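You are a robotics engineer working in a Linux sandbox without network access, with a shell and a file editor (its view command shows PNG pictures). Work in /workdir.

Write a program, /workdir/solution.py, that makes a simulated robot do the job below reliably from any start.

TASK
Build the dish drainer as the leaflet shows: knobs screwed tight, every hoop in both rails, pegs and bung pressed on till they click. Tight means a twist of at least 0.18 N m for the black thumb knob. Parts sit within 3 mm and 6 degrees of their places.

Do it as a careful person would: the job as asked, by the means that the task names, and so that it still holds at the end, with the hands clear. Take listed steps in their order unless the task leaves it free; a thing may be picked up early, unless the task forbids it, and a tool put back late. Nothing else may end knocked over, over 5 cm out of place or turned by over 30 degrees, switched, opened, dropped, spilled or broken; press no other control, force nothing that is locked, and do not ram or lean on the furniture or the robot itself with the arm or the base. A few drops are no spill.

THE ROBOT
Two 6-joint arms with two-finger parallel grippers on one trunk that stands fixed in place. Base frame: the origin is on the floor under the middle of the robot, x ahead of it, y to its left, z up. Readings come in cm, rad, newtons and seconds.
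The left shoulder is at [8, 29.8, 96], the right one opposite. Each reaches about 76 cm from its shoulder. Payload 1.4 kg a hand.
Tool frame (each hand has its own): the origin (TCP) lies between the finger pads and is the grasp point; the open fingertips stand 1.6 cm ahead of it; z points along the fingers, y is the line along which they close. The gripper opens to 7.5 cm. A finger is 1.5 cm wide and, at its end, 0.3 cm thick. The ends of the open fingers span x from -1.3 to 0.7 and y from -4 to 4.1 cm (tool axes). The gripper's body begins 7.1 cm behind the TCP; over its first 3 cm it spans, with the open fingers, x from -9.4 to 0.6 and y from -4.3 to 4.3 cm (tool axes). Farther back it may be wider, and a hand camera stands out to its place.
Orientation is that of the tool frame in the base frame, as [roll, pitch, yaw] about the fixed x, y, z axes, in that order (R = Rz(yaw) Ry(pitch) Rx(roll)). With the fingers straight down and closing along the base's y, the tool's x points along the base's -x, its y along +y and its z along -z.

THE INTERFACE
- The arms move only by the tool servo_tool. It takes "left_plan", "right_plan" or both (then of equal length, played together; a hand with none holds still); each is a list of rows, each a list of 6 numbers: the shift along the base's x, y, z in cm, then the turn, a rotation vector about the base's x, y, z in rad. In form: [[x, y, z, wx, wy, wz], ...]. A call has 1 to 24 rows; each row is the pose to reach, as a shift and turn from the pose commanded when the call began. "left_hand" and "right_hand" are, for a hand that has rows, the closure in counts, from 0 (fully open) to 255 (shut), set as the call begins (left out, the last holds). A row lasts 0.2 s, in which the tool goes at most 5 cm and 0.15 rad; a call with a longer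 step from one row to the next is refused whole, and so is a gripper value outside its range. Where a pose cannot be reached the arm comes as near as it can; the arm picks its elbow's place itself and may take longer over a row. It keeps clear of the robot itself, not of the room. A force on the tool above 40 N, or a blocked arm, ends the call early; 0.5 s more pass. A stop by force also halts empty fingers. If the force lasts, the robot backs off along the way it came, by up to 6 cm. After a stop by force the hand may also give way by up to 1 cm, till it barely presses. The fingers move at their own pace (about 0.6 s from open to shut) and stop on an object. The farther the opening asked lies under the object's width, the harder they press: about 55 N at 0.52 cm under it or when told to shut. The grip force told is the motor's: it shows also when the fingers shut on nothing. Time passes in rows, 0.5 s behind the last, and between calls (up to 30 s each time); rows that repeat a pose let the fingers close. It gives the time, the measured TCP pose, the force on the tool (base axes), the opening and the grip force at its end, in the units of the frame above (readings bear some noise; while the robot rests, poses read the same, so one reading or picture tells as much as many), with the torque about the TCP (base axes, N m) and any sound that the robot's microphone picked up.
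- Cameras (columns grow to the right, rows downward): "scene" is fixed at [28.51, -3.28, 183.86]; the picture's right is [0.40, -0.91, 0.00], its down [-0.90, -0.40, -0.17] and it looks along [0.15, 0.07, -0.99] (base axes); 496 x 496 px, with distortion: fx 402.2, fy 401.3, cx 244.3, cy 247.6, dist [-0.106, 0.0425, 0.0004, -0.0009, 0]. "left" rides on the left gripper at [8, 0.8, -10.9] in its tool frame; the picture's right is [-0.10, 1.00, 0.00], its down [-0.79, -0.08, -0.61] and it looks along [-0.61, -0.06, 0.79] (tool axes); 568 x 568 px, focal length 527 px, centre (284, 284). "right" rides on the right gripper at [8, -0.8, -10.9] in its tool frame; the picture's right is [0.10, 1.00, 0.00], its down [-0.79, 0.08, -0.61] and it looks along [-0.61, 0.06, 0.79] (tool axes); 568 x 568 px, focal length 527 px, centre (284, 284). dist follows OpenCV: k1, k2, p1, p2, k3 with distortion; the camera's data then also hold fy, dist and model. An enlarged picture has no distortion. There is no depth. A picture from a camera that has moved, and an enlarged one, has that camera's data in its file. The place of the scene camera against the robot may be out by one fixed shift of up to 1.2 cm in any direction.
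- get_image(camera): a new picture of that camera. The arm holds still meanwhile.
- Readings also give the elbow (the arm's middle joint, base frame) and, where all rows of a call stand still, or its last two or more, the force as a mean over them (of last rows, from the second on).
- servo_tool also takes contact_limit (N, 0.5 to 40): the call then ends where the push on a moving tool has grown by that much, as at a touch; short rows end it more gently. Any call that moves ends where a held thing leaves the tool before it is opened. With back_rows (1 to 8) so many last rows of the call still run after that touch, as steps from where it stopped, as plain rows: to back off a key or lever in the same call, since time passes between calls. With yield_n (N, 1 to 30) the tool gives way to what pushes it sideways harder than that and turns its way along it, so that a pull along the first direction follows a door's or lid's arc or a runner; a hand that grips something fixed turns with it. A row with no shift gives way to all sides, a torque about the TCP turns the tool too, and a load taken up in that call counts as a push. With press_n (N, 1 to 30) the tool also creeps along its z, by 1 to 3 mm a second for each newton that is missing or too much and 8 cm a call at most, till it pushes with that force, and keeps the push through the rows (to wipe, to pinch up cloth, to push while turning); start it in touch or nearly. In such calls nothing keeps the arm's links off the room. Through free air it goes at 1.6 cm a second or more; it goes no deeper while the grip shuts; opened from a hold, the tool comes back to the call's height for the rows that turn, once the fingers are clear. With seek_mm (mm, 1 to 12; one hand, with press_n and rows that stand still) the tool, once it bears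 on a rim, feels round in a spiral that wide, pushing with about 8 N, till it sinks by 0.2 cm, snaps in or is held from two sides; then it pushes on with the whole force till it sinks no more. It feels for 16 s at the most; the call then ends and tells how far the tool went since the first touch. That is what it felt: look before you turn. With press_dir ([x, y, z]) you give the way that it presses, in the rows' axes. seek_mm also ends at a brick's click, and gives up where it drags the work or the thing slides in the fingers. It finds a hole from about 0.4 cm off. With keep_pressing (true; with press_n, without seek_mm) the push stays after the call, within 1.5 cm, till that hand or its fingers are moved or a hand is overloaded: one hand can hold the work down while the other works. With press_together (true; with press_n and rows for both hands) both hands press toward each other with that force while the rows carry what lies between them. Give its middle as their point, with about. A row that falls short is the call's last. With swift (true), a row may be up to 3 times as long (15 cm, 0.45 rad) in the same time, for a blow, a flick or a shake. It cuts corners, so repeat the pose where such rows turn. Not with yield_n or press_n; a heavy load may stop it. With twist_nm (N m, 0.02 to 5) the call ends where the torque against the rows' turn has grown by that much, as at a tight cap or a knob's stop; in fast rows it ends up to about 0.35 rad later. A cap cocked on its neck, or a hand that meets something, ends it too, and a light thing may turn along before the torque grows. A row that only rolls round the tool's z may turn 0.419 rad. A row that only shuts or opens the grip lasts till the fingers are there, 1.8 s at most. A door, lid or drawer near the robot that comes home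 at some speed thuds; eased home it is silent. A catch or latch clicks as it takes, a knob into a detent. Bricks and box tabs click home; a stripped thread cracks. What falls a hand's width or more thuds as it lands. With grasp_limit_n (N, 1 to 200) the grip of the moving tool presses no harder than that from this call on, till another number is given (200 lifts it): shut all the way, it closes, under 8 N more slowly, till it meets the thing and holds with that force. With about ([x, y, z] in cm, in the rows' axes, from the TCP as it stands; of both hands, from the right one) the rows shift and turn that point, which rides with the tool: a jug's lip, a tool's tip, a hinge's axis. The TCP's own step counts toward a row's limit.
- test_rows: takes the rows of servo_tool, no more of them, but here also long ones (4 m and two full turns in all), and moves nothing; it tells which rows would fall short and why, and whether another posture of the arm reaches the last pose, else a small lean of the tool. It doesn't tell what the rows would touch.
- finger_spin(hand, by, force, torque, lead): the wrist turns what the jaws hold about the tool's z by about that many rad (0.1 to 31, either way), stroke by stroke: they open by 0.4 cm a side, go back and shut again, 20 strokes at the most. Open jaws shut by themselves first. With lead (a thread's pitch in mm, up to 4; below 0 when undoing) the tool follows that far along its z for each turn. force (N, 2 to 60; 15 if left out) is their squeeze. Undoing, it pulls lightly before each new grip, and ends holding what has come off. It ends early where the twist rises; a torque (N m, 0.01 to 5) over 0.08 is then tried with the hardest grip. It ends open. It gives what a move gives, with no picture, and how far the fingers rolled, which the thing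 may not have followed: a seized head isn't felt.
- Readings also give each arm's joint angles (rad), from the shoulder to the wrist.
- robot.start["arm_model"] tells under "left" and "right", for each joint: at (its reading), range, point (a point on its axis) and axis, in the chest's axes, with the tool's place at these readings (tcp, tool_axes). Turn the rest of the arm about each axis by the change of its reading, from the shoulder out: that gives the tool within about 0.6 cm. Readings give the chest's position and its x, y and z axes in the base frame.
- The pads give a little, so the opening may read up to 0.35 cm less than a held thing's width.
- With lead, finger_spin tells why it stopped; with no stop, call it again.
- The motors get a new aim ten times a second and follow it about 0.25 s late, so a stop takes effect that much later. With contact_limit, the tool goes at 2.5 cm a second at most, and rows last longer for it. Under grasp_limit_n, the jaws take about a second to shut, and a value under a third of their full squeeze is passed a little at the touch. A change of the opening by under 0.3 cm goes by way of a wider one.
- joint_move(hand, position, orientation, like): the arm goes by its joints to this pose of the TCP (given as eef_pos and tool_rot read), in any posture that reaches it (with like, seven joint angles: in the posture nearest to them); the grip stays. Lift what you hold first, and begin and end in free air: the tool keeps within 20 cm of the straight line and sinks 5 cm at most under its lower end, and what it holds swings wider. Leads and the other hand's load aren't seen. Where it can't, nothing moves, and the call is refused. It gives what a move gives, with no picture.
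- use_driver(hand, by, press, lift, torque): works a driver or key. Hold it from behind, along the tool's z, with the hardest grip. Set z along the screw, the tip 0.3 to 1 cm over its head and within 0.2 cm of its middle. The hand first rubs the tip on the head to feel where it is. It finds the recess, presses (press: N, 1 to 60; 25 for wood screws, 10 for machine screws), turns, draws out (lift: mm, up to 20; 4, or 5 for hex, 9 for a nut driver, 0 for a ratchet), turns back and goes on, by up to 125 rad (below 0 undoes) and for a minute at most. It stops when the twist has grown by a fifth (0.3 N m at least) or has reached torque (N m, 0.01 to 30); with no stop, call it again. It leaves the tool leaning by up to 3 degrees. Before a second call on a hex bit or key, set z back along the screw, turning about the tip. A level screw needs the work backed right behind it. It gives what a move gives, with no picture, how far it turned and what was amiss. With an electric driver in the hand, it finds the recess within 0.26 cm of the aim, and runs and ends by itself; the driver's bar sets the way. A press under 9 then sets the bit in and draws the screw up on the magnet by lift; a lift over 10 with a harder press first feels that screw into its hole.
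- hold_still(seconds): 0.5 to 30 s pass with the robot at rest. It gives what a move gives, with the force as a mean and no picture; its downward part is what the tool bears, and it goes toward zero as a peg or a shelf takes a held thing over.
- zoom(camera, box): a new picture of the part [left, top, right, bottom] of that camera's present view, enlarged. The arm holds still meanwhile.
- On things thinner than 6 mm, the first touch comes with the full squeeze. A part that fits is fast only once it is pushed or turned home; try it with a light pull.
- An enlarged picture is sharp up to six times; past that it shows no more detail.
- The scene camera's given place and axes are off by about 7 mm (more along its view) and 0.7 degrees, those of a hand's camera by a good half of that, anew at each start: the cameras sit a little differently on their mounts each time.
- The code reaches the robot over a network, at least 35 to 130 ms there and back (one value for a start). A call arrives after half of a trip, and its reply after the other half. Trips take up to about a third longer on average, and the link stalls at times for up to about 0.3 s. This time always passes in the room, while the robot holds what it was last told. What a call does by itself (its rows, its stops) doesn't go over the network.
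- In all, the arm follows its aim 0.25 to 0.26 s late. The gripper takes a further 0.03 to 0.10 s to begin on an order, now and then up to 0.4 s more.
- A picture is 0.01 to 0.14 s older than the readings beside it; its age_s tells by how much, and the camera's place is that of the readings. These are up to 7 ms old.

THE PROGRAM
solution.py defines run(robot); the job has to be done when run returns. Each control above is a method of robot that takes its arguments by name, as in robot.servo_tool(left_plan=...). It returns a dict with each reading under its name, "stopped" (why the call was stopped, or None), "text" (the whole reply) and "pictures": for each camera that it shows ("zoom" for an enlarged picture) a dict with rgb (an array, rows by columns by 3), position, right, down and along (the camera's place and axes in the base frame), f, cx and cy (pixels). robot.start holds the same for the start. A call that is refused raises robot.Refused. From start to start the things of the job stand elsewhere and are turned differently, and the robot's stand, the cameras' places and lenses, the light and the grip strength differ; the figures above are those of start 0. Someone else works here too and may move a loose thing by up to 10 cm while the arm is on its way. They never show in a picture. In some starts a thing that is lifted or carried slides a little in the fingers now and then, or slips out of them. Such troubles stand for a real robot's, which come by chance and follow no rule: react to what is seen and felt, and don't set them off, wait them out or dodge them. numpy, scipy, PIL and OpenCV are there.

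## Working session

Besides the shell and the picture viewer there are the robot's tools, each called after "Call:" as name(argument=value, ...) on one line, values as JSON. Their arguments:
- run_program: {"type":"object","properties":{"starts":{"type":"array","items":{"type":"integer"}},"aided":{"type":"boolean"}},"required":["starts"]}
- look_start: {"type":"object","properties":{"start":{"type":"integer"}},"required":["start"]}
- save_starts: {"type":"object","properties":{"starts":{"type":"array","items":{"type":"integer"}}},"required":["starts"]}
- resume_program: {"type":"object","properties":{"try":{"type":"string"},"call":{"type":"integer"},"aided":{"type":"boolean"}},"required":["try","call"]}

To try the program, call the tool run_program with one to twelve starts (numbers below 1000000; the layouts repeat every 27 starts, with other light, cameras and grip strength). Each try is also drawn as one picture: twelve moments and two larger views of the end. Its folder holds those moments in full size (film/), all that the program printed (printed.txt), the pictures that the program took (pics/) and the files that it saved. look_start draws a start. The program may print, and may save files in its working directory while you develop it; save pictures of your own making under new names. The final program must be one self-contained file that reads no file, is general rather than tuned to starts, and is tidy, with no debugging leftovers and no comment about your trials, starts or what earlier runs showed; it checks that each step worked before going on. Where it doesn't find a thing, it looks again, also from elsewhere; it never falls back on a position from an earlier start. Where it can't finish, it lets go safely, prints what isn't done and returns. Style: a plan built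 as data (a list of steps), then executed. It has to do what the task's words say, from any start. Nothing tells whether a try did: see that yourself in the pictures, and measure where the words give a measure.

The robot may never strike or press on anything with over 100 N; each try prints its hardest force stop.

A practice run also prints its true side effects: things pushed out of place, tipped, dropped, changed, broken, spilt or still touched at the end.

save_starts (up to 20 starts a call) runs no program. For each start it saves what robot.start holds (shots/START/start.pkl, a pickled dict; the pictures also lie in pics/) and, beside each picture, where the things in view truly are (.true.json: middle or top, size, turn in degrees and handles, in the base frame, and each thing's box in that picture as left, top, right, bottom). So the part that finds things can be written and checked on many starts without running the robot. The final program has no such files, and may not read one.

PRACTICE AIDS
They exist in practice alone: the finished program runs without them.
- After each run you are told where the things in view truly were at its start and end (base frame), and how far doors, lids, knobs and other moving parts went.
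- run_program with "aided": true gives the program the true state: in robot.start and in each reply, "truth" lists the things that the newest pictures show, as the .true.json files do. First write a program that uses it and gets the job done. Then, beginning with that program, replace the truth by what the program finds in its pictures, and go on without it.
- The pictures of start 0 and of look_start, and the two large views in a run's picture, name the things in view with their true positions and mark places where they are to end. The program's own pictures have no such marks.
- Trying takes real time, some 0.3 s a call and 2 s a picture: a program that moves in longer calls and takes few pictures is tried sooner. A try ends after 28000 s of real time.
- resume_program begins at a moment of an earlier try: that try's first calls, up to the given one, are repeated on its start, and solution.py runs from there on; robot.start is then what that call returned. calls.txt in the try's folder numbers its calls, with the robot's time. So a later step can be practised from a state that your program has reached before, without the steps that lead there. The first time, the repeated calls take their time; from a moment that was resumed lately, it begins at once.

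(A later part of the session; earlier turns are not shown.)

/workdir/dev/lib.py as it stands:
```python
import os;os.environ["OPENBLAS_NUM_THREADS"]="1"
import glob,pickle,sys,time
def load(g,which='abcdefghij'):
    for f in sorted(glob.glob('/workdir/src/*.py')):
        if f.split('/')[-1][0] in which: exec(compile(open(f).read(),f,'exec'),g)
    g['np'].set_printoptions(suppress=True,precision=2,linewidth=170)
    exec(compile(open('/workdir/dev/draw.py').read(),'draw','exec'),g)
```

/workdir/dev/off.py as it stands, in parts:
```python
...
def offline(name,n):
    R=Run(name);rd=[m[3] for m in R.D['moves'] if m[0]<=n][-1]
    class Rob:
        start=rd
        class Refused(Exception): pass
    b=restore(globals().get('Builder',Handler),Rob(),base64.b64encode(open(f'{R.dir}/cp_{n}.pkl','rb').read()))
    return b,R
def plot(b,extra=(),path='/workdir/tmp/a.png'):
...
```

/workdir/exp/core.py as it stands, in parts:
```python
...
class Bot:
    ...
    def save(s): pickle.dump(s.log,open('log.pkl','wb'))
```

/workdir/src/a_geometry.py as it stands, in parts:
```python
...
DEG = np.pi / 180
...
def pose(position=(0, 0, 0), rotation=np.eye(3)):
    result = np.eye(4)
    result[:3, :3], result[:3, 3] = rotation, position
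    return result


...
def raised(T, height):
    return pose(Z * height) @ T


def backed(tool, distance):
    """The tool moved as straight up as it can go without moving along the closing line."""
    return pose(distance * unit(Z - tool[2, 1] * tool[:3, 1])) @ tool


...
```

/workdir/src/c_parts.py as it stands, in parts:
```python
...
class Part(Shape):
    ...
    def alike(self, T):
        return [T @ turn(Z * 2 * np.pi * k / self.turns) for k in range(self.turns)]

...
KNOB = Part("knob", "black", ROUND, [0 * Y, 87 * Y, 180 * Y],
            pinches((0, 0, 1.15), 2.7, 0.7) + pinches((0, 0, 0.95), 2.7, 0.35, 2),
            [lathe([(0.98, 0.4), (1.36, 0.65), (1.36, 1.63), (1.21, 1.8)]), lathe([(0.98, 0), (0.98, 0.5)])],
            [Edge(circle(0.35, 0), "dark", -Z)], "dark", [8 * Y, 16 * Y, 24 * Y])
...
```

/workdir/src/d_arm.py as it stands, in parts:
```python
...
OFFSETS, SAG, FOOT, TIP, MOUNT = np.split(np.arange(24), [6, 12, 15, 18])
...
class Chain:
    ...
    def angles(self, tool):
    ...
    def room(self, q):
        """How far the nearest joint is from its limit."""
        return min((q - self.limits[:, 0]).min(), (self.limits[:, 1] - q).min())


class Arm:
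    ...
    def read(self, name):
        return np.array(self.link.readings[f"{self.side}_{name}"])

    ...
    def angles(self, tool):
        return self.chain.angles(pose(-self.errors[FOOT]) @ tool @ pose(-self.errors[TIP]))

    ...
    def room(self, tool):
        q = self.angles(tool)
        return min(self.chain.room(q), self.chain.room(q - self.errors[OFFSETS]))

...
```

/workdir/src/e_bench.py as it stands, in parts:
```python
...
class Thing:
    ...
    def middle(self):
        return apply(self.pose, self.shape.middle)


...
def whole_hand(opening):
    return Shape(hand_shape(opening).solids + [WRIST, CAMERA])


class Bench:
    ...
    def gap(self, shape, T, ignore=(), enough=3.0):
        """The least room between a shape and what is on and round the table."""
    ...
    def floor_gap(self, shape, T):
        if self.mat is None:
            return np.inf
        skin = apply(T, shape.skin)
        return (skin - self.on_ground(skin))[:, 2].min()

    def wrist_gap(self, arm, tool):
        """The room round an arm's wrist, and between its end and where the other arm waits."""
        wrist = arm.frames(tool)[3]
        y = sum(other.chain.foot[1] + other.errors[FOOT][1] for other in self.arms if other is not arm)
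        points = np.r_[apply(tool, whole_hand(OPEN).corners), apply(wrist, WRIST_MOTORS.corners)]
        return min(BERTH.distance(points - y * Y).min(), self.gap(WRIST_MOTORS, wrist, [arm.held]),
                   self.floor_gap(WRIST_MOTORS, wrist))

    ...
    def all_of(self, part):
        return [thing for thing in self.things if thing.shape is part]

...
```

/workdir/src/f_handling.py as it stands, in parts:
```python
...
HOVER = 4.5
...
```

```bash
cd /workdir && cat dev/mock.py; cat dev/l.sh dev/ed.py dev/off.py dev/show.py dev/t_survey.py; ls runs | tail -30; df -h /workdir | tail -1
```

```text
# python dev/mock.py layout[:seed] ...   offline check of the planning logic with oracle vision
import os;os.environ["OPENBLAS_NUM_THREADS"]="1"
import sys,glob,pickle,json,time
MOCK=True
for f in sorted(glob.glob('/workdir/src/*.py')): exec(compile(open(f).read(),f,'exec'))
cv2.setNumThreads(1)
W=None
def fit(shape,guess,views,spread,bodies=(),frame=None):
    key=BASE if isinstance(shape,Assembly) else shape
    sp=np.array(spread,float);best=None
    for t in W.things+W.fixed:
        if t.shape is key:
            mid=getattr(key,'middle',np.zeros(3))
            if norm(apply(t.pose,mid)-apply(guess,mid))>3*sp[:3].max()+.25: continue
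            if getattr(key,'turns',0)==ROUND: T=pose(t.pose[:3,3],rot(swing(guess[:3,2],t.pose[:3,2]))@guess[:3,:3])
            else: T=min(key.alike(t.pose) if isinstance(key,Part) else [t.pose],key=lambda T:norm(change(T,guess)[3:]))
            if norm(change(T,guess)[3:])<(3*sp[3:].max()+2)*DEG and angle(T[:3,2],guess[:3,2])<(3*sp[3:5].max()+3+(0 if abs(T[2,2])>.9 else 3*sp[5]))*DEG: best=T
    if best is None: return Fit(guess,np.eye(6),.1,50)
    n=len(shape.visible_edges(best,views[0],bodies)[0])
    return Fit(best,np.eye(6),.85 if n>=12 else 0,n)
def search(shape,view,stances,places,slack,keep=4):
    key=BASE if isinstance(shape,Assembly) else shape
    return [t.pose for t in W.things+W.fixed if t.shape is key and norm((places-apply(t.pose,getattr(key,'middle',np.zeros(3))))[:,:2],axis=1).min()<1.5 and abs(angle(t.pose[:3,2],Z)-angle(stances[0][:3,2],Z))<.5][:keep]
View.has_colour=lambda s,n,p:s.shows(p,0)
View.whitening=lambda s,p:np.ones(3)
Bench.calibrate=lambda s,a:None
class World:
    class Refused(Exception): pass
    def __init__(s,layout,seed):
        rng=s.rng=np.random.default_rng(seed*100+layout)
        s.start=pickle.load(open(f'/workdir/shots/{layout}/start.pkl','rb'));s.t=0;s.hits={}
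        T=json.load(open(f'/workdir/shots/{layout}/pics/000_scene.true.json'))['things']
        b=s.b=Handler(s);c=T[0]['centre']
        b.base=Thing(BASE,pose((*c[:2],74.7),rot(Z*(T[0]['yaw']+90)*DEG)));b.things=s.things=[b.base];b.table=74.
        mat=pose((c[0]-6,c[1]+MATY,74.7));b.mat=Solid(apply(mat,MAT.solids[0].points))
        s.fixed=[Thing(MAT,mat),Thing(LEAFLET,pose((c[0]+LEAF[0],c[1]+LEAF[1],74)))]
        b.furniture['leaflet']=Solid(apply(s.fixed[1].pose,LEAFLET.solids[0].points))
        st=Thing(STAND,pose((c[0]-5.7,c[1]+31,74.7),rot(Z*90*DEG)));s.things+=[st]+[Thing(HOOP,st.pose@k) for k in STAND_SLOTS]
        N={'beech rail':RAIL,'cutlery cup':CUP,'cutlery divider':DIVIDER,'black thumb knob':KNOB,'glass peg':PEG}
        for t in T[1:]:
            p=N.get(t['name'])
            if not p: continue
            tilt=t['tilt'];yaw=t['yaw'] if p is RAIL else rng.uniform(0,360)
            if 5<tilt<40 and p is not RAIL:
                d=(np.array(t['centre'])-mat[:3,3])[:2];k=np.argmax(abs(d)-[18.1,41.1]);yaw=[0,90][k]+180*(d[k]<0)
            R=rot(Z*yaw*DEG)@(p.rests[1][:3,:3] if p is DIVIDER and tilt>60 else rot((X if p is RAIL else Y)*tilt*DEG))
            P=pose((*t['centre'][:2],0))@p.standing(R);s.things.append(Thing(p,raised(P,-b.floor_gap(p,P))))
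        for p in(PEG,PEG,BUNG):
            while 1:
                at=np.array([c[0]+rng.uniform(-26,17),c[1]+rng.uniform(-52,-15),0]);k=0 if rng.random()<.7 else rng.integers(1,len(p.rests))
                P=pose(b.on_ground(at[None])[0],rot(Z*rng.uniform(0,7)))@p.rests[k]
                if b.gap(p,P)>2.2 and abs(b.floor_gap(p,P))<.01 and P[2,3]-p.rests[k][2,3]<75: s.things.append(Thing(p,P));break
        s.A={a.side:a for a in b.arms};s.open={k:7.5 for k in s.A};s.held={k:None for k in s.A}
    def pic(s,camera):
        p=dict(s.start['pictures'][camera])
        if camera!='scene':
            C=s.A[camera].order@s.A[camera].given_mount;p.update(position=C[:3,3],right=C[:3,0],down=C[:3,1],along=C[:3,2])
        return p
    def get_image(s,camera): s.t+=1;return dict(text='',stopped=None,pictures={camera:s.pic(camera)})
    def zoom(s,camera,box):
        p=s.pic(camera);k=len(p['rgb'])/(box[2]-box[0]);p.update(f=p['f']*k,cx=(p['cx']-box[0])*k,cy=(p['cy']-box[1])*k);s.t+=1
        return dict(text='',stopped=None,pictures={'zoom':p})
    def seat(s,t):
        for S in SEATS:
            if S.part is t.shape:
                r=inv(s.b.base.pose@S.pose)@t.pose
                if norm(r[:2,3])<.4 and r[2,3]<S.entry+.5: return S,r[2,3]
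        return None,0
    def joint_move(s,**k): return s.servo_tool()
    def servo_tool(s,**k):
        r=dict(text='',stopped=None,heard='');tq=0
        for side,a in s.A.items():
            rows=k.get(side+'_plan')
            if not rows: continue
            assert 1<=len(rows)<=24
            s.t+=.2*len(rows)+.7;h=k.get(side+'_hand')
            if h is not None:
                want=7.5*(1-h/255);H=s.held[side]
                if H and want>s.open[side]:
                    t=H[0];s.held[side]=None;S,z=s.seat(t)
                    if S:
                        t.mounted=True
                        if t.shape is KNOB: t.h=getattr(t,'h',.58)
                        t.pose=raised(t.pose,max(getattr(t,'h',0),0)-z)
                    elif t.shape is not BASE:
                        up=t.pose[2,:3];p=t.shape
                        best=min((A for rest in p.rests for A in p.alike(rest)),key=lambda A:angle(A[2,:3],up))
                        P=turn(swing(t.pose[:3,:3]@best[2,:3],Z),t.middle)@t.pose;g=s.b.floor_gap(p,P);t.pose=raised(P,-g)
                        if abs(g)>.7: say('MOCK drop',p.name,g)
                if not s.held[side]:
                    for t in s.things if want<s.open[side] else []:
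                        if norm(t.pose[:3,3]-a.order[:3,3])>t.shape.radius+2: continue
                        L=np.array([(0,y,z) for y in np.arange(-s.open[side]/2,s.open[side]/2,.02) for z in np.arange(-.5,1.6,.1)]);Q=apply(inv(t.pose)@a.order,L)
                        ins=np.min([q.distance(Q) for q in t.shape.solids],0)<0
                        if ins.any() and np.ptp(L[ins,1])>want: want=np.ptp(L[ins,1])-.03;s.held[side]=(t,inv(a.order)@t.pose)
                    s.open[side]=want
            o=a.order;prev=np.zeros(6);lim=3 if k.get('swift') else 1
            for row in rows:
                row=np.array(row);T=changed(o,row);d=change(a.order,T)
                assert norm(d[:3])<=5*lim and norm(d[3:])<=.15*lim+1e-6
                q=a.chain.angles(T)
                if norm(change(a.chain.tool(q),T))>.1 or a.chain.room(q)<0: r['text']='falls short';break
                a.order=T;H=s.held[side]
                if H:
                    t=H[0]
                    if t.shape is BASE: s.b.shift_base(T@H[1]);s.b.level_base()
                    elif t.mounted and t.shape is KNOB:
                        t.h+=d[5]/2/np.pi*.1;tq=.09+max(-t.h,0)*20*np.pi*.6
                        if tq>.09+k.get('twist_nm',9): r['stopped']='twist';break
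                    else: t.pose=T@H[1]
                if norm(d)>1e-3:
                    hand=whole_hand(round(s.open[side],1));ig=[H[0]] if H else []
                    g=min(s.b.gap(hand,T,ig,.3),s.b.floor_gap(hand,T)+.25,s.b.gap(WRIST_MOTORS,a.chain.frames(q)[3],ig,.3))
                    if g<0 and not(H and H[0].shape is BASE): say('MOCK HIT',side,round(g,2),T[:3,3]);s.hits[_D['calls']]=g
            if 'press_n' in k and s.held[side]:
                t=s.held[side][0];S,z=s.seat(t)
                if S:
                    a.order=raised(a.order,-z);t.pose=raised(t.pose,-z)
                    if S.fasten=='click': r['heard']='snap'
        for side,a in s.A.items():
            r.update({side+'_'+n:v for n,v in dict(eef_pos=a.order[:3,3],tool_rot=Rotation.from_matrix(a.order[:3,:3]).as_euler('xyz'),gripper_width=s.open[side],grasp_force=50*bool(s.held[side] or s.open[side]<.1),torque=[0,0,tq],contact_force=[0,0,0],**{'joint angles':[0]*7}).items()})
        return dict(r,time_s=s.t,**{k+'_joint angles':[0]*7 for k in s.A})
def _survey(b,near=None):
    b.furniture.pop('unseen',None);b.call_on(None)
    for t in W.things[1:]:
        if not any(u.shape is t.shape and norm(u.middle-t.middle)<1.5 for u in b.things[1:]): b.things.append(Thing(t.shape,t.pose))
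MATY,LEAF=0,(21,0)
exec(open('/workdir/tmp/mockcfg.py').read())
if not os.environ.get('SURVEY'): Bench.survey=_survey;PLAN[2]=PLAN[2]._replace(action=_survey)
if not os.environ.get('SCREW'):
    def _screw(b,arm,seat):
        say('ROW',len(b.stroke(arm,seat)));W.rows.append(len(b.stroke(arm,seat)));W.held[arm.side][0].h=0
    Builder.screw=_screw
def one(a):
    global W
    lay,seed=(list(map(int,a.split(':')))+[0])[:2]
    d=f'/workdir/tmp/mock/{lay}_{seed}';os.makedirs(d,exist_ok=True);os.chdir(d)
    exec(open('/workdir/dev/harness.py').read(),globals());W=World(lay,seed);W.rows=[];t=time.time()
    say('THINGS',*[_fmt(t) for t in W.things if t.shape in(PEG,BUNG)])
    import io,contextlib,traceback;o=io.StringIO()
    with contextlib.redirect_stdout(o):
        try: _run(W)
        except Exception: traceback.print_exc(file=o,limit=-3)
    _o=open('/workdir/dev/off.py').read();exec(_o[_o.index('def plot'):],globals());plot(W.b,path=d+'/end.png')
    log=open('log.txt').read();L=o.getvalue().strip().split('\n');L=[l[:110].split(',')[0] for i,l in enumerate(L) if l not in L[:i]]
    print(a,f"sim {W.t:.0f} cpu {time.time()-t:.0f} puts {log.count('PUT_DOWN')} hits {list(W.hits)[:5]} base {W.b.base.pose[:2,3]} rows {W.rows}",' | '.join(L),flush=True)
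if __name__=='__main__':
    from multiprocessing import Pool
    Pool(2,maxtasksperchild=1).map(one,sys.argv[1:],1)
#!/bin/bash
# l.sh run from to [width]: log without any fits
grep -v "fit#\|False .'stops so far[^']*'\]\|LET_GO\|PUT_DOWN\|SNAP\|CHECKPOINT" /workdir/runs/$1/log.txt | awk -v a=${2:-0} -v b=${3:-99999} '{n=substr($1,2)+0; if(n>=a&&n<=b)print}' | tr -s ' ' | sed 's/^\[\([0-9]*\) \(p[0-9]*\) [0-9]*s\]/\1 \2/; s/\[ /[/g; s/ \]/]/g; s/; the commanded pose is now the measured one//' | cut -c1-${4:-170}
def ed(f,*pairs):
    import glob
    p=glob.glob(f'/workdir/src/{f}_*.py')[0] if len(f)==1 else '/workdir/'+f;s=open(p).read()
    for a,b in zip(pairs[::2],pairs[1::2]):
        if isinstance(a,tuple):
            i=s.index(a[0]);j=s.index(a[1],i+1) if a[1] else len(s);s=s[:i]+b+s[j:]
        else:
            assert s.count(a)==1,(s.count(a),a);s=s.replace(a,b)
    open(p,'w').write(s)
# offline: b=offline('012_start9',130)
import sys;sys.path.insert(0,'/workdir/dev')
from lib import *
load(globals())
import base64,pickle as _pk
_h=open('/workdir/dev/harness.py').read()
_D={}
exec(_h[_h.index('def _nm'):_h.index('def fit(')]);exec(_h[_h.index('_SH='):_h.index('def checkpoint')]);exec(_h[_h.index('def restore'):_h.index('_run=run')])
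def offline(name,n):
    R=Run(name);rd=[m[3] for m in R.D['moves'] if m[0]<=n][-1]
    class Rob:
        start=rd
        class Refused(Exception): pass
    b=restore(globals().get('Builder',Handler),Rob(),base64.b64encode(open(f'{R.dir}/cp_{n}.pkl','rb').read()))
    return b,R
def plot(b,extra=(),path='/workdir/tmp/a.png'):
    im=np.full((420,780,3),255,np.uint8);px=lambda P:np.c_[390-P[:,1]*6,(85-P[:,0])*6].astype(np.int32)
    def poly(P,c,t=1): cv2.polylines(im,[cv2.convexHull(px(P))],True,c,t)
    poly(b.mat.points,(255,150,100))
    for s in b.furniture.values(): poly(s.points,(150,150,150))
    for t in b.things:
        for s in t.shape.solids: poly(apply(t.pose,s.points),(0,0,0))
    for P in extra: poly(P,(0,0,255))
    cv2.imwrite(path,im)
# show.py run cols size pic[:fit,fit] ...
exec(open('/workdir/dev/off.py').read())
R=Run(sys.argv[1]);ims=[];n=int(sys.argv[3])
SH=dict(_SH,Assembly=Assembly([(BASE,np.eye(4))]+[(RAIL,s.pose) for s in SEATS[:2]]),MAT=MAT,LEAFLET=LEAFLET)
for a in sys.argv[4:]:
    p,*fs=a.replace(':',',').split(',');crop=p.endswith('c');p=p.rstrip('c')
    v=R.pic(int(p));it=[(SH[R.fits[int(k)]['shape']],R.fits[int(k)]['pose'],c) for k,c in zip(fs,[(255,0,0),(0,255,0),(255,0,255)])]
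    ims.append(cv2.resize(overlay(v,it,text=a,scale=3 if crop else 1,crop=crop and n),(n,n),interpolation=cv2.INTER_AREA))
sheet(ims,int(sys.argv[2]))
# t_survey.py run... : replays the survey on the recorded views
import os;os.environ["OPENBLAS_NUM_THREADS"]="1"
_n=__name__;__name__='x';exec(open('/workdir/dev/survey_err.py').read());__name__=_n
from multiprocessing import Pool
def one(name):
    cv2.setNumThreads(1);d='/workdir/runs/'+name
    cps=sorted(int(f.split('_')[-1][:-4]) for f in glob.glob(d+'/cp_*.pkl'))
    if not cps: return []
    b,R=offline(name,cps[0]);L=truths(R,cps[0]);B=[t for t in L if 'base' in t['name']][0]
    M=pose((*B['centre'][:2],74.7),rot(Z*(B['yaw']+90)*DEG))@inv(b.base.pose)
    import re;log=open(d+'/log.txt').read();p0=int(re.findall(r'p(\d+) \d+s\] ===== find the parts',log)[0]);p1=int(re.findall(r'p(\d+) \d+s\] CHECKPOINT',log)[0])
    old=b.things[1:];b.things=[b.base];t0=time.time();used=[]
    def sweep(near):
        for p in range(p0+1,p1+1): used.append(R.pic(p));yield used[-1]
    b.sweep=sweep;b.call_on=lambda a:None;o=[]
    try: b.survey()
    except Trouble as e: o.append('MISSING '+','.join(p.name for p in b.missing()))
    for t in L:
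        if t['name'] in N and b.all_of(N[t['name']]) and N[t['name']] not in b.missing():
            u=min(b.all_of(N[t['name']]),key=lambda u:norm(apply(M,u.middle)-t['centre']));e=norm((apply(M,u.middle)-t['centre'])[:2]);tl=angle(u.pose[:3,2],Z)/DEG
            if e>1 or abs(tl-t['tilt'])>26: o.append(f"{u.shape.name}{t['centre'][:2]} e={e:.1f} T{tl:.0f}/{t['tilt']}")
    print(name,len(used),'of',p1-p0,f'{time.time()-t0:.0f}s','; '.join(o),flush=True)
    ims=[]
    for t in sorted(b.things[1:],key=lambda t:t.shape.name):
        if t.shape.name in os.environ.get('SHOW',''):
            for m in sorted((b.match(t.shape,t.pose,v,b.bodies(t),.4,.2) for v in used),key=lambda m:-m.likeness)[:int(os.environ.get('N',3))]:
                ims.append(overlay(m.view,[(t.shape,m.pose,(255,0,0))],scale=2,crop=130,text=f'{name[9:]} {m.likeness:.2f} n{m.count} T{angle(t.pose[:3,2],Z)/DEG:.0f}'))
    return ims
if __name__=='__main__':
    names=[d.split('/')[-1] for a in sys.argv[1:] for d in sorted(glob.glob('/workdir/runs/'+a))]
    ims=sum(Pool(2).map(one,names,1),[])
    if ims: sheet(ims,9)
021_start9
022_start9
023_start9
024_start0
024_start1
024_start10
024_start11
024_start13
024_start16
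024_start2
024_start4
024_start5
024_start6
024_start7
024_start8
025_start0
026_start0
027_start0
028_start28
028_start29
028_start30
028_start31
028_start33
028_start34
028_start35
028_start37
028_start38
028_start4
028_start40
028_start43
/dev/vda        252G  3.9G   78G   5% /
```

```bash
cd /workdir && for s in 28 29 30 33 34 35 38 43 4 31 37 40; do echo "== $s"; cat runs/028_start$s/printed.txt | cut -c1-150; done
```

```text
== 28
mount knob 3: the right arm has no clear way
mount knob 3: the right arm has no clear way
mount knob 3: the right arm has no clear way
mount knob 3: the right arm has no clear way
mount knob 3: the right arm has no clear way
take the hands away: the right arm has no clear way
take the hands away: the right arm has no clear way
take the hands away: the right arm has no clear way
take the hands away: the right arm has no clear way
take the hands away: the right arm has no clear way
Not done: mount knob 3, mount knob 4, mount bung 1, mount hoop 1, mount hoop 2, mount hoop 3, mount hoop 4, mount hoop 5, mount hoop 6, mount cup 1, m
calls 593 pics 142 sim 1151.8 real 1417 cpu 120
== 29
mount knob 3: the knob does not go in
mount knob 3: the knob does not go in
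mount knob 3: the knob does not go in
mount knob 3: the knob does not go in
mount knob 3: the knob does not go in
Not done: mount knob 3, mount knob 4, mount bung 1, mount hoop 1, mount hoop 2, mount hoop 3, mount hoop 4, mount hoop 5, mount hoop 6, mount cup 1, m
calls 803 pics 196 sim 1671.6 real 1905 cpu 155
== 30
bring the base within reach: the left arm was stopped: stopped in row 1 (left hand): the held thing left the tool; the commanded pose is now the measu
mount rail 1: the rail does not go in
mount knob 1: the right arm has no clear way
mount knob 4: the knob cannot be gripped where it lies
mount knob 4: the knob cannot be gripped where it lies
mount knob 4: the knob cannot be gripped where it lies
mount knob 4: the knob cannot be gripped where it lies
mount knob 4: the knob cannot be gripped where it lies
Not done: mount knob 4, mount bung 1, mount hoop 1, mount hoop 2, mount hoop 3, mount hoop 4, mount hoop 5, mount hoop 6, mount cup 1, mount divider 1
calls 813 pics 198 sim 1646.5 real 1825 cpu 165
== 33
mount rail 1: the left arm was stopped: stopped in row 2 (left hand): the held thing left the tool; the commanded pose is now the measured one
mount rail 1: the rail has moved
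mount rail 2: the rail cannot be gripped where it lies
mount rail 2: the rail cannot be gripped where it lies
mount rail 2: the rail cannot be gripped where it lies
mount rail 2: the rail cannot be gripped where it lies
mount knob 3: the knob does not go in
mount knob 3: the knob does not go in
mount knob 3: the knob does not go in
mount knob 3: the knob does not go in
mount knob 3: the knob does not go in
Not done: mount knob 3, mount knob 4, mount bung 1, mount hoop 1, mount hoop 2, mount hoop 3, mount hoop 4, mount hoop 5, mount hoop 6, mount cup 1, m
calls 861 pics 214 sim 1872.7 real 2088 cpu 213
== 34
mount knob 1: the knob cannot be gripped where it lies
mount knob 1: the knob cannot be gripped where it lies
mount knob 1: the knob cannot be gripped where it lies
mount knob 1: the knob cannot be gripped where it lies
mount knob 1: the knob cannot be gripped where it lies
Not done: mount knob 1, mount knob 2, mount knob 3, mount knob 4, mount bung 1, mount hoop 1, mount hoop 2, mount hoop 3, mount hoop 4, mount hoop 5, 
calls 293 pics 85 sim 702.5 real 967 cpu 110
== 35
mount knob 1: the fingers missed the knob
mount knob 1: the knob was not where it had been
mount knob 3: the knob does not go in
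mount knob 3: the right arm was stopped: out of reach
mount peg 1: the peg has moved
mount peg 1: the peg has moved
mount peg 1: the peg has moved
mount peg 1: the peg has moved
mount peg 1: the peg has moved
Not done: mount peg 1, mount peg 2, mount peg 3
calls 1158 pics 305 sim 2443.5 real 2712 cpu 231
== 38
mount knob 1: the knob has moved
mount knob 3: the knob cannot be gripped as it has to be
mount knob 3: the knob cannot be gripped as it has to be
mount knob 3: the knob cannot be gripped as it has to be
mount knob 3: the knob cannot be gripped as it has to be
mount knob 3: the knob cannot be gripped as it has to be
Not done: mount knob 3, mount knob 4, mount bung 1, mount hoop 1, mount hoop 2, mount hoop 3, mount hoop 4, mount hoop 5, mount hoop 6, mount cup 1, m
calls 1076 pics 277 sim 2438.9 real 2436 cpu 320
== 43
bring the base within reach: the right arm was stopped: stopped in row 10 (right hand): the force on the tool passed its limit at 40 N (the readings a
mount knob 2: the knob has moved
mount cup 1: the cup has moved
mount cup 1: the cup was not where it had been
mount cup 1: the fingers missed the cup
mount cup 1: the cup was not where it had been
mount cup 1: the cup cannot be gripped where it lies
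Not done: mount cup 1, mount divider 1, mount peg 1, mount peg 2, mount peg 3
calls 1081 pics 280 sim 2401.7 real 2563 cpu 238
== 4
mount rail 1: the rail does not go in
The dish drainer is built.
calls 1086 pics 276 sim 2255.3 real 2637 cpu 198
== 31
mount divider 1: the divider does not go down
mount peg 1: the peg does not go in
mount peg 3: the peg does not go in
mount peg 3: the peg does not go in
The dish drainer is built.
calls 1211 pics 315 sim 2629.5 real 3362 cpu 206
== 37
mount peg 2: the peg was not where it had been
mount peg 2: the peg has moved
The dish drainer is built.
calls 1129 pics 294 sim 2348.2 real 2603 cpu 193
== 40
mount knob 3: the knob does not go in
mount knob 4: the knob has moved
mount cup 1: the cup was not where it had been
mount divider 1: the base has moved
mount peg 3: the peg does not go in
mount peg 3: the peg does not go in
The dish drainer is built.
calls 1261 pics 331 sim 2684.0 real 3297 cpu 227
```

```bash
cd /workdir && dev/l.sh 028_start28 540 600 200 | head -40; grep CHECKPOINT runs/028_start28/log.txt
```

```text
[118 p41 281s] CHECKPOINT 118 find the parts
[226 p64 528s] CHECKPOINT 226 bring the base within reach
[251 p72 580s] CHECKPOINT 251 mount rail 1
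[276 p79 624s] CHECKPOINT 276 mount rail 2
[426 p109 869s] CHECKPOINT 426 mount knob 1
[568 p138 1107s] CHECKPOINT 568 mount knob 2
[593 p141 1152s] CHECKPOINT 593 mount knob 3
[593 p141 1152s] CHECKPOINT 593 take the hands awaybash: dev/l.sh: Permission denied
```

```bash
cd /workdir && dev/l.sh 028_start34 150 300 200 | tail -42; grep CHECKPOINT runs/028_start34/log.txt
```

```text
[127 p44 310s] CHECKPOINT 127 find the parts
[210 p60 496s] CHECKPOINT 210 bring the base within reach
[236 p67 549s] CHECKPOINT 236 mount rail 1
[264 p75 607s] CHECKPOINT 264 mount rail 2
[292 p84 697s] CHECKPOINT 292 mount knob 1
[293 p84 702s] CHECKPOINT 293 take the hands awaybash: dev/l.sh: Permission denied
```

```bash
cd /workdir && chmod +x dev/*.sh; dev/l.sh 028_start28 568 600 200 | head -20; dev/l.sh 028_start34 264 300 200 | head -22; cat dev/things.py; python dev/things.py 028_start28 568
```

```text
568 p138 INSPECT knob@[36.37 30.67 75.86] T1 v162
568 p138 -> 0.11
568 p138 ===== mount knob 3
568 p138 EXAMINE knob@[45.01 -32.86 72.85] T0
572 p139 GRASP knob@[45.15 -33.12 72.75] T0 move(right c=4.2 g=1.00 z0=[0.33 0.37 -0.87] to [40.21 7.79 74.11] x1=[-0. -0.87 -0.5])
580 p141 TROUBLE in put_down the right arm has no clear way
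580 p141 RECOVER
585 p141 STOW right
585 p141 TROUBLE in put_down the right arm has no clear way
585 p141 RECOVER
590 p141 STOW right
590 p141 TROUBLE in put_down the right arm has no clear way
590 p141 RECOVER
593 p141 STOW right
593 p141 TROUBLE in put_down the right arm has no clear way
593 p141 RECOVER
593 p141 STOW right
593 p141 TROUBLE in put_down the right arm has no clear way
593 p141 ===== take the hands away
593 p141 STOW right
264 p75 INSPECT rail@[34.27 3.29 74.89] T1 v99
264 p75 -> -0.02
264 p75 ===== mount knob 1
264 p75 EXAMINE knob@[24.09 11.48 73.44] T3
267 p76 SET_ASIDE knob@[24.23 11.18 73.66] T0 
267 p76 -> False
267 p76 RECOVER
267 p76 CHECK_BASE
270 p77 EXAMINE knob@[24.23 11.18 73.66] T0
273 p78 SET_ASIDE knob@[24.24 11.2 73.7] T0 
273 p78 -> False
273 p78 RECOVER
273 p78 CHECK_BASE
276 p79 EXAMINE knob@[24.24 11.2 73.7] T0
279 p80 SET_ASIDE knob@[24.24 11.19 73.65] T0 
279 p80 -> False
279 p80 RECOVER
279 p80 CHECK_BASE
282 p81 EXAMINE knob@[24.24 11.19 73.65] T0
285 p82 SET_ASIDE knob@[24.29 11.22 73.71] T0 
285 p82 -> False
285 p82 RECOVER
exec(open('/workdir/dev/off.py').read())
b,R=offline(sys.argv[1],int(sys.argv[2]))
for t in b.things:
    if t.shape is not HOOP: print(_nm(t.shape),(t.pose[:3,3] if t is b.base else t.middle).round(1),f"T{angle(t.pose[:3,2],Z)/DEG:.0f}",'M'*t.mounted,end='; ')
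plot(b)
BASE [40.7 13.3 73.5] T0 ; hoop stand [51.4 42.3 74.9] T3 ; rail [45.9 18.6 75.1] T0 M; rail [35.9 19.  75.1] T0 M; knob [ 45.  -32.9  73.7] T0 ; bung [ 58.2 -25.9  74.2] T1 ; divider [ 39.6 -17.4  78.4] T0 ; peg [ 33.  -24.6  78.1] T1 ; cup [ 49.4 -28.4  77.5] T1 ; knob [36.3 30.5 77. ] T0 M; knob [46.3 30.1 77. ] T0 M; peg [ 37.5 -27.   78.2] T0 ; peg [ 30.7 -19.7  77.4] T1 ; knob [ 41.9 -37.5  73.6] T0 ; 
```

```bash
cd /workdir && cat > tmp/q.py <<'E'
exec(open('/workdir/dev/off.py').read())
b,R=offline('028_start28',568)
for m in R.D['moves']:
    if 568<m[0]<594: print(m[0],m[1],m[2],m[3]['right_eef_pos'],m[3]['right_tool_rot'],m[3]['right_gripper_width'])
arm=b.arms[1]
b.link.readings=[m[3] for m in R.D['moves'] if m[0]<=580][-1];arm.order=arm.reading
th=[t for t in b.things if t.shape is KNOB][0]
print(arm.errors[FOOT],arm.errors[OFFSETS]/DEG,arm.angles(arm.aim),arm.chain.limits)
def _ag(arm,tool):
    h=whole_hand(round(arm.opening,1));return np.round([b.wrist_gap(arm,tool),b.gap(h,tool,[th]),b.floor_gap(h,tool)],2)
for h in range(-4,25,1): print(h,_ag(arm,raised(arm.aim,h)),arm.room(raised(arm.aim,h)).round(2))
E
python tmp/q.py
```

```text
569 servo_tool {} [22.15, -30.06, 104.41] [-3.122, 0.358, -3.124] 3.64
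570 servo_tool {'right_hand': 0} [22.16, -30.06, 104.41] [-3.122, 0.358, -3.124] 7.47
571 servo_tool {} [39.39, -34.76, 82.16] [-3.115, 0.443, -2.869] 7.47
573 servo_tool {'right_hand': 95} [39.4, -34.77, 82.16] [-3.121, 0.445, -2.873] 4.69
574 servo_tool {} [46.28, -33.47, 80.26] [-3.11, 0.52, -2.281] 4.69
576 servo_tool {} [46.24, -33.37, 76.0] [-3.124, 0.52, -2.227] 4.69
578 servo_tool {} [46.28, -33.32, 75.71] [-3.122, 0.522, -2.225] 4.69
579 servo_tool {'right_hand': 255} [46.24, -33.32, 75.67] [-3.122, 0.524, -2.225] 2.57
580 servo_tool {} [46.44, -33.41, 79.8] [-3.114, 0.527, -2.225] 2.57
581 servo_tool {} [46.67, -33.52, 82.0] [-3.108, 0.531, -2.225] 2.57
582 servo_tool {} [46.79, -33.61, 84.1] [-3.105, 0.534, -2.229] 2.57
583 servo_tool {} [47.05, -33.93, 86.12] [-3.1, 0.537, -2.234] 2.57
584 servo_tool {} [47.26, -34.2, 88.33] [-3.093, 0.539, -2.237] 2.57
585 servo_tool {} [47.53, -34.38, 90.52] [-3.086, 0.543, -2.238] 2.57
586 servo_tool {} [47.86, -34.35, 92.67] [-3.082, 0.548, -2.245] 2.57
587 servo_tool {} [48.12, -34.51, 94.74] [-3.075, 0.552, -2.244] 2.57
588 servo_tool {} [48.45, -34.67, 97.02] [-3.065, 0.557, -2.243] 2.57
589 servo_tool {} [48.79, -34.78, 99.55] [-3.049, 0.564, -2.239] 2.57
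590 servo_tool {} [49.18, -34.94, 102.07] [-3.035, 0.571, -2.238] 2.57
591 servo_tool {} [49.51, -35.01, 104.59] [-3.018, 0.581, -2.23] 2.57
592 servo_tool {} [49.89, -35.11, 107.01] [-3.002, 0.588, -2.227] 2.57
593 servo_tool {} [50.26, -35.29, 109.48] [-2.983, 0.597, -2.22] 2.57
[-0.85  0.18 -0.71] [-0.99 -0.23  0.62 -0.53 -0.7   0.81] [-0.2   0.54  1.69  0.63 -0.46 -1.01] [[-2.58  3.02]
 [-1.54  2.06]
 [ 0.3   2.81]
 [-1.3   1.78]
 [-1.54  1.54]
 [-2.06  2.06]]
-4 [3.   0.43 0.26] 1.04
-3 [3.   0.43 1.26] 1.04
-2 [3.   0.43 2.26] 1.04
-1 [3.   0.43 3.26] 1.04
0 [3.   0.43 4.26] 1.04
1 [3.   0.43 5.26] 1.04
2 [3.   0.43 6.26] 1.04
3 [3.   0.43 7.26] 1.03
4 [3.   0.43 8.26] 0.99
5 [3.   0.43 9.26] 0.96
6 [ 3.    0.43 10.26] 0.92
7 [ 3.    0.43 11.26] 0.89
8 [ 3.    0.43 12.26] 0.85
9 [ 3.    0.43 13.26] 0.81
10 [ 3.    0.43 14.26] 0.78
11 [ 3.    0.43 15.26] 0.74
12 [ 3.    0.43 16.26] 0.7
13 [ 3.    0.43 17.26] 0.66
14 [ 3.    0.43 18.26] 0.63
15 [ 3.    0.43 19.26] 0.59
16 [ 3.    0.43 20.26] 0.55
17 [ 3.    0.43 21.26] 0.51
18 [ 3.    0.43 22.26] 0.47
19 [ 3.    0.43 23.26] 0.43
20 [ 3.    0.43 24.26] 0.39
21 [ 3.    0.43 25.26] 0.35
22 [ 3.    0.43 26.26] 0.31
23 [ 3.    0.43 27.26] 0.26
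24 [ 3.    0.43 28.26] 0.22
```

```bash
cd /workdir && cat > dev/why.py <<'E'
# why(b, thing): the reasons for which each grip fails
def why(b,thing,arms=None,grips=None):
    from collections import Counter
    part=thing.shape;gap=b.floor_gap(part,thing.pose)
    starts=part.alike(raised(thing.pose,-max(gap,-0.4) if gap<0.3 else 0))
    for arm in arms or b.arms:
        C=Counter();best={}
        for grip in grips or part.grips:
            hand=whole_hand(round(grip.width+1,1))
            for T in starts:
                tool=T@grip.tool
                if tool[2,2]>-.25: continue
                tests=[('room',lambda:arm.room(tool)-.06),('room up',lambda:arm.room(raised(tool,HOVER))-.06),('floor',lambda:b.floor_gap(hand,tool)-.1),('gap',lambda:b.gap(hand,tool,(),.3)-.25),('gap up',lambda:min(b.gap(hand,backed(tool,h),()) for h in (0,1.5,3,HOVER))-.25),('wrist',lambda:min(b.wrist_gap(arm,raised(tool,h)) for h in (0,HOVER))-1)]
                for n,f in tests:
                    v=f()
                    if v<=0: break
                else: n='ok'
                C[n]+=1
                if v>best.get(n,(-99,))[0]: best[n]=(round(v,2),grip.pitch,tool[:3,2].round(2),tool[:3,0].round(2))
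        print(arm.side,dict(C))
        for k,v in best.items(): print('   ',k,v)
E
cat > tmp/q.py <<'E'
exec(open('/workdir/dev/off.py').read());exec(open('/workdir/dev/why.py').read())
b,R=offline('028_start34',292)
th=min(b.all_of(KNOB),key=lambda t:t.middle[0]);print(th.middle,b.base.pose[:3,3],[a.errors[FOOT] for a in b.arms],b.table,b.mat.points.min(0))
why(b,th)
plot(b)
E
python tmp/q.py; grep -n "truth\|knob" runs/028_start34/*.txt | grep -v log.txt | head; ls runs/028_start34
```

```text
[ 23.7  -22.44  74.6 ] [38.99 -1.93 74.22] [array([-2.56,  0.53, -0.87]), array([-1.55,  0.74, -0.61])] 73.52207179337739 [ 25.47 -34.48  34.22]
left {'room': 823, 'floor': 83, 'gap': 52, 'room up': 9, 'wrist': 1}
    room (np.float64(-0.0), np.float64(30.0), array([-0.3 , -0.4 , -0.86]), array([ 0.46,  0.73, -0.5 ]))
    floor (np.float64(-0.01), np.float64(30.0), array([-0.19, -0.46, -0.87]), array([ 0.26,  0.83, -0.49]))
    gap (np.float64(-0.01), np.float64(30.0), array([-0.06, -0.48, -0.87]), array([ 0.04,  0.87, -0.49]))
    room up (np.float64(-0.0), np.float64(30.0), array([ 0.45, -0.14, -0.88]), array([-0.84,  0.28, -0.47]))
    wrist (np.float64(-11.01), np.float64(37.5), array([-0.06, -0.59, -0.8 ]), array([ 0.03,  0.8 , -0.6 ]))
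right {'room': 436, 'room up': 16, 'floor': 251, 'gap': 248, 'ok': 17}
    room (np.float64(-0.0), np.float64(-67.5), array([-0.78,  0.52, -0.35]), array([-0.29,  0.19,  0.94]))
    room up (np.float64(-0.0), np.float64(-52.5), array([-0.8 , -0.15, -0.59]), array([-0.57, -0.14,  0.81]))
    floor (np.float64(-0.0), np.float64(30.0), array([-0.13,  0.51, -0.85]), array([ 0.16, -0.84, -0.52]))
    gap (np.float64(-0.01), np.float64(7.5), array([-0.01, -0.11, -0.99]), array([-0.2 ,  0.97, -0.11]))
    ok (2.0, np.float64(-22.5), array([-0.41,  0.04, -0.91]), array([-0.91,  0.05,  0.41]))
runs/028_start34/printed.txt:1:mount knob 1: the knob cannot be gripped where it lies
runs/028_start34/printed.txt:2:mount knob 1: the knob cannot be gripped where it lies
runs/028_start34/printed.txt:3:mount knob 1: the knob cannot be gripped where it lies
runs/028_start34/printed.txt:4:mount knob 1: the knob cannot be gripped where it lies
runs/028_start34/printed.txt:5:mount knob 1: the knob cannot be gripped where it lies
runs/028_start34/printed.txt:6:Not done: mount knob 1, mount knob 2, mount knob 3, mount knob 4, mount bung 1, mount hoop 1, mount hoop 2, mount hoop 3, mount hoop 4, mount hoop 5, mount hoop 6, mount cup 1, mount divider 1, mount peg 1, mount peg 2, mount peg 3
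calls.txt
cp_127.pkl
cp_210.pkl
cp_236.pkl
cp_264.pkl
cp_292.pkl
cp_293.pkl
film
film.png
log.pkl
log.txt
pics
printed.txt
solution.py
```

View /workdir/tmp/a.png

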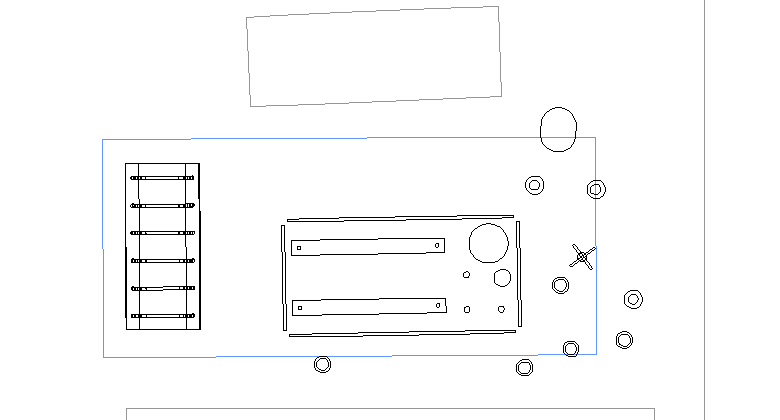

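```bash
cd /workdir && sed -i 's/th=min(b.all_of(KNOB),key=lambda t:t.middle\[0\])/th=max(b.all_of(KNOB),key=lambda t:t.middle[1])/' tmp/q.py && python tmp/q.py; python dev/show.py 028_start34 2 500 76 78
```

```text
[24.28 11.22 74.61] [38.99 -1.93 74.22] [array([-2.56,  0.53, -0.87]), array([-1.55,  0.74, -0.61])] 73.52207179337739 [ 25.47 -34.48  34.22]
left {'room': 475, 'floor': 435, 'room up': 7, 'gap': 91}
    room (np.float64(-0.0), np.float64(-37.5), array([ 0.61,  0.  , -0.79]), array([0.79, 0.01, 0.61]))
    floor (np.float64(-0.0), np.float64(15.0), array([ 0.22,  0.13, -0.97]), array([-0.83, -0.49, -0.26]))
    room up (np.float64(-0.0), np.float64(-37.5), array([-0.53,  0.3 , -0.79]), array([-0.69,  0.4 ,  0.61]))
    gap (np.float64(-0.52), np.float64(-15.0), array([-0.26, -0.  , -0.97]), array([-0.97, -0.  ,  0.26]))
right {'room': 587, 'floor': 305, 'gap': 107, 'room up': 7, 'wrist': 2}
    room (np.float64(-0.01), np.float64(-30.0), array([ 0.35, -0.35, -0.87]), array([ 0.62, -0.61,  0.5 ]))
    floor (np.float64(-0.0), np.float64(15.0), array([ 0.22,  0.13, -0.97]), array([-0.83, -0.49, -0.26]))
    gap (np.float64(-0.05), np.float64(37.5), array([-0.53,  0.3 , -0.79]), array([ 0.69, -0.4 , -0.61]))
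    room up (np.float64(-0.0), np.float64(-37.5), array([-0.59,  0.15, -0.79]), array([-0.77,  0.2 ,  0.61]))
    wrist (np.float64(-5.12), np.float64(30.0), array([-0.48,  0.12, -0.87]), array([ 0.84, -0.22, -0.5 ]))
```

View /workdir/tmp/a.png

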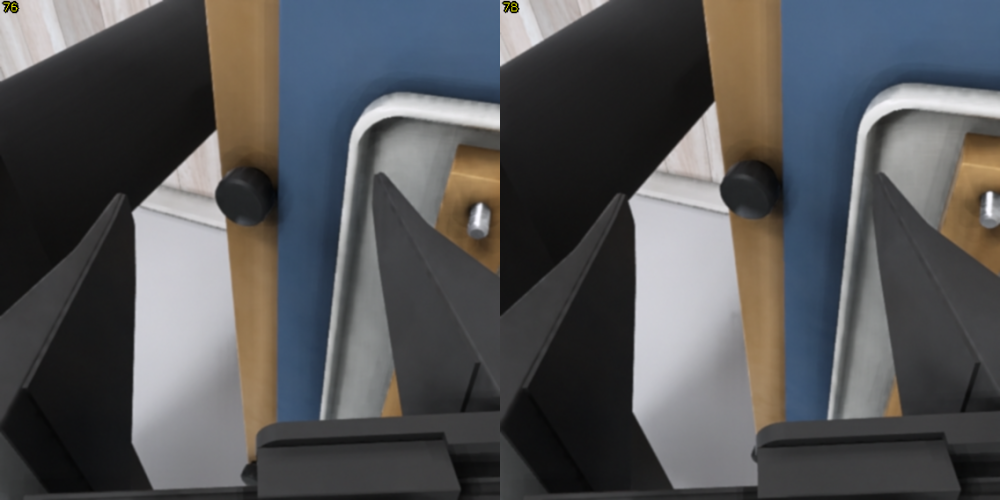

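```bash
cd /workdir && ls runs/028_start34/film; python - <<'E'
from PIL import Image
import glob
fs=sorted(glob.glob('/workdir/runs/028_start34/film/*'))
ims=[Image.open(f) for f in (fs[0],fs[-1],fs[-2])]+[Image.open(sorted(glob.glob('/workdir/runs/028_start34/pics/*.png'))[0])]
print([i.size for i in ims])
W=Image.new('RGB',(1200,1000))
for k,i in enumerate(ims):
    i=i.copy();i.thumbnail((600,500));W.paste(i,(600*(k%2),500*(k//2)))
W.save('/workdir/tmp/a.png')
E
```

```text
00_0s.png
01_28s.png
02_58s.png
03_100s.png
04_130s.png
05_168s.png
06_214s.png
07_276s.png
08_345s.png
09_477s.png
10_597s.png
11_703s.png
[(640, 400), (640, 400), (640, 400), (568, 568)]
```

View /workdir/tmp/a.png

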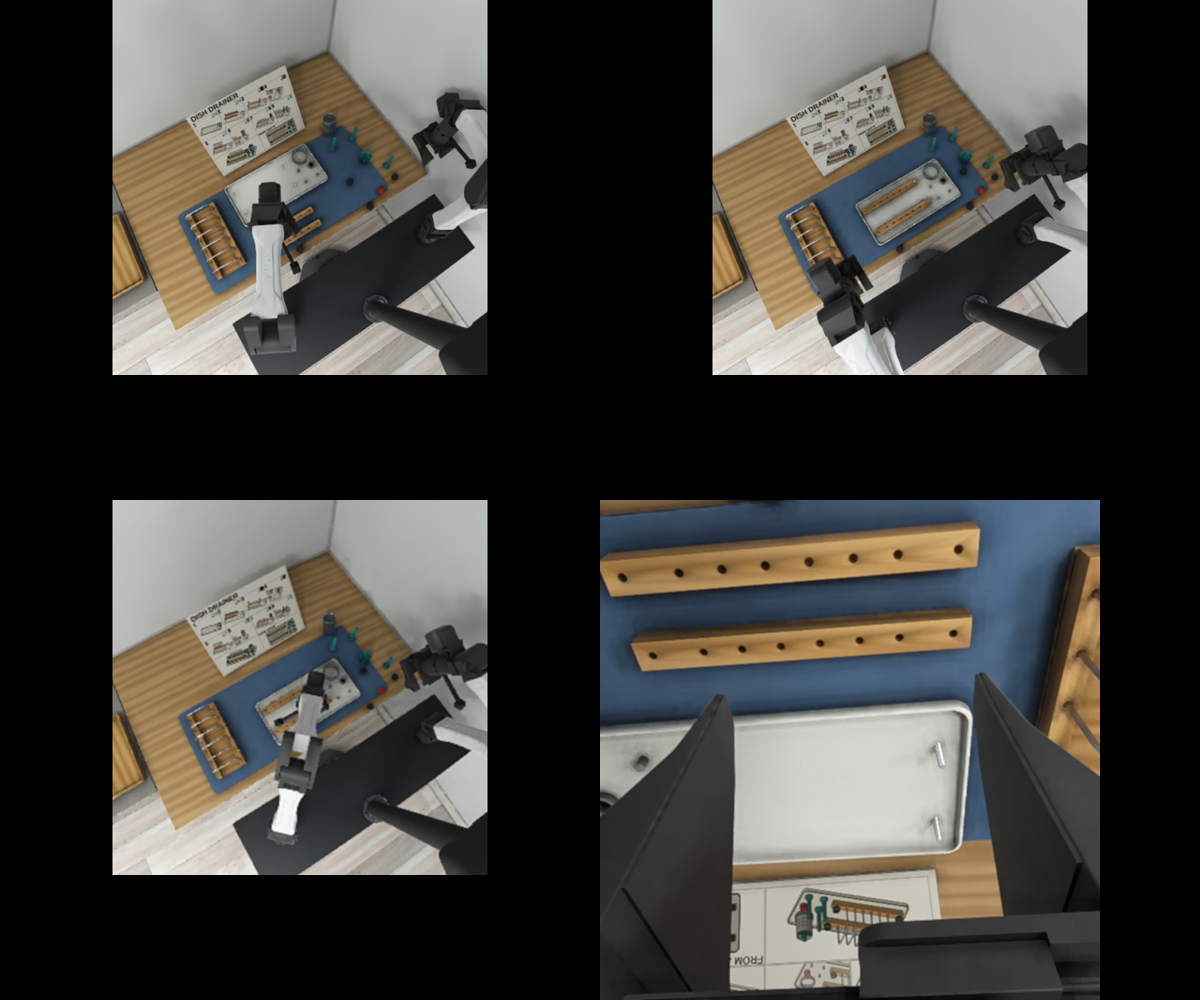

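```bash
cd /workdir && cat > tmp/q.py <<'E'
import json,numpy as np,cv2
ims=[]
for s in (0,6,10,7):
    j=json.load(open(f'/workdir/shots/{s}/pics/000_scene.json'));im=cv2.imread(f'/workdir/shots/{s}/pics/000_scene.png')
    if s==0: print(j)
    R=np.array([j['right'],j['down'],j['along']]);p=np.array(j['position'])
    K=np.array([[j['f'],0,j['cx']],[0,j.get('fy',j['f']),j['cy']],[0,0,1]])
    im=cv2.resize(im,None,fx=1.4,fy=1.4);im=(255*(im/255)**.6).astype(np.uint8)
    for (x,y,z),c in (((17,44,90),(0,0,255)),((14,41,89),(0,255,0))):
        P=np.array([(-14,-y,z)]+[(x,t,z) for t in np.linspace(-y,y,20)]+[(-14,y,z)],float)
        uv=cv2.projectPoints((P-p)@R.T,np.zeros(3),np.zeros(3),K,np.array(j.get('dist',[0]*5),float))[0][:,0]
        cv2.polylines(im,[(uv*1.4).astype(np.int32)],False,c,1)
    ims.append(cv2.resize(im,(690,690)));print(p)
cv2.imwrite('/workdir/tmp/a.png',np.vstack([np.hstack(ims[:2]),np.hstack(ims[2:])]))
E
python tmp/q.py
```

```text
{'position': [28.51, -3.28, 183.86], 'right': [0.4038, -0.9149, 0.0], 'down': [-0.9021, -0.3982, -0.1664], 'along': [0.1522, 0.0672, -0.9861], 'f': 402.2, 'cx': 244.3, 'cy': 247.6, 'fy': 401.3, 'dist': [-0.106, 0.0425, 0.0004, -0.0009, 0], 'model': 'radial', 'age_s': 0.108}
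[ 28.51  -3.28 183.86]
[ -2.56 103.97 125.87]
[ 20.36 105.02 168.33]
[ 22.12  -3.5  187.25]
```

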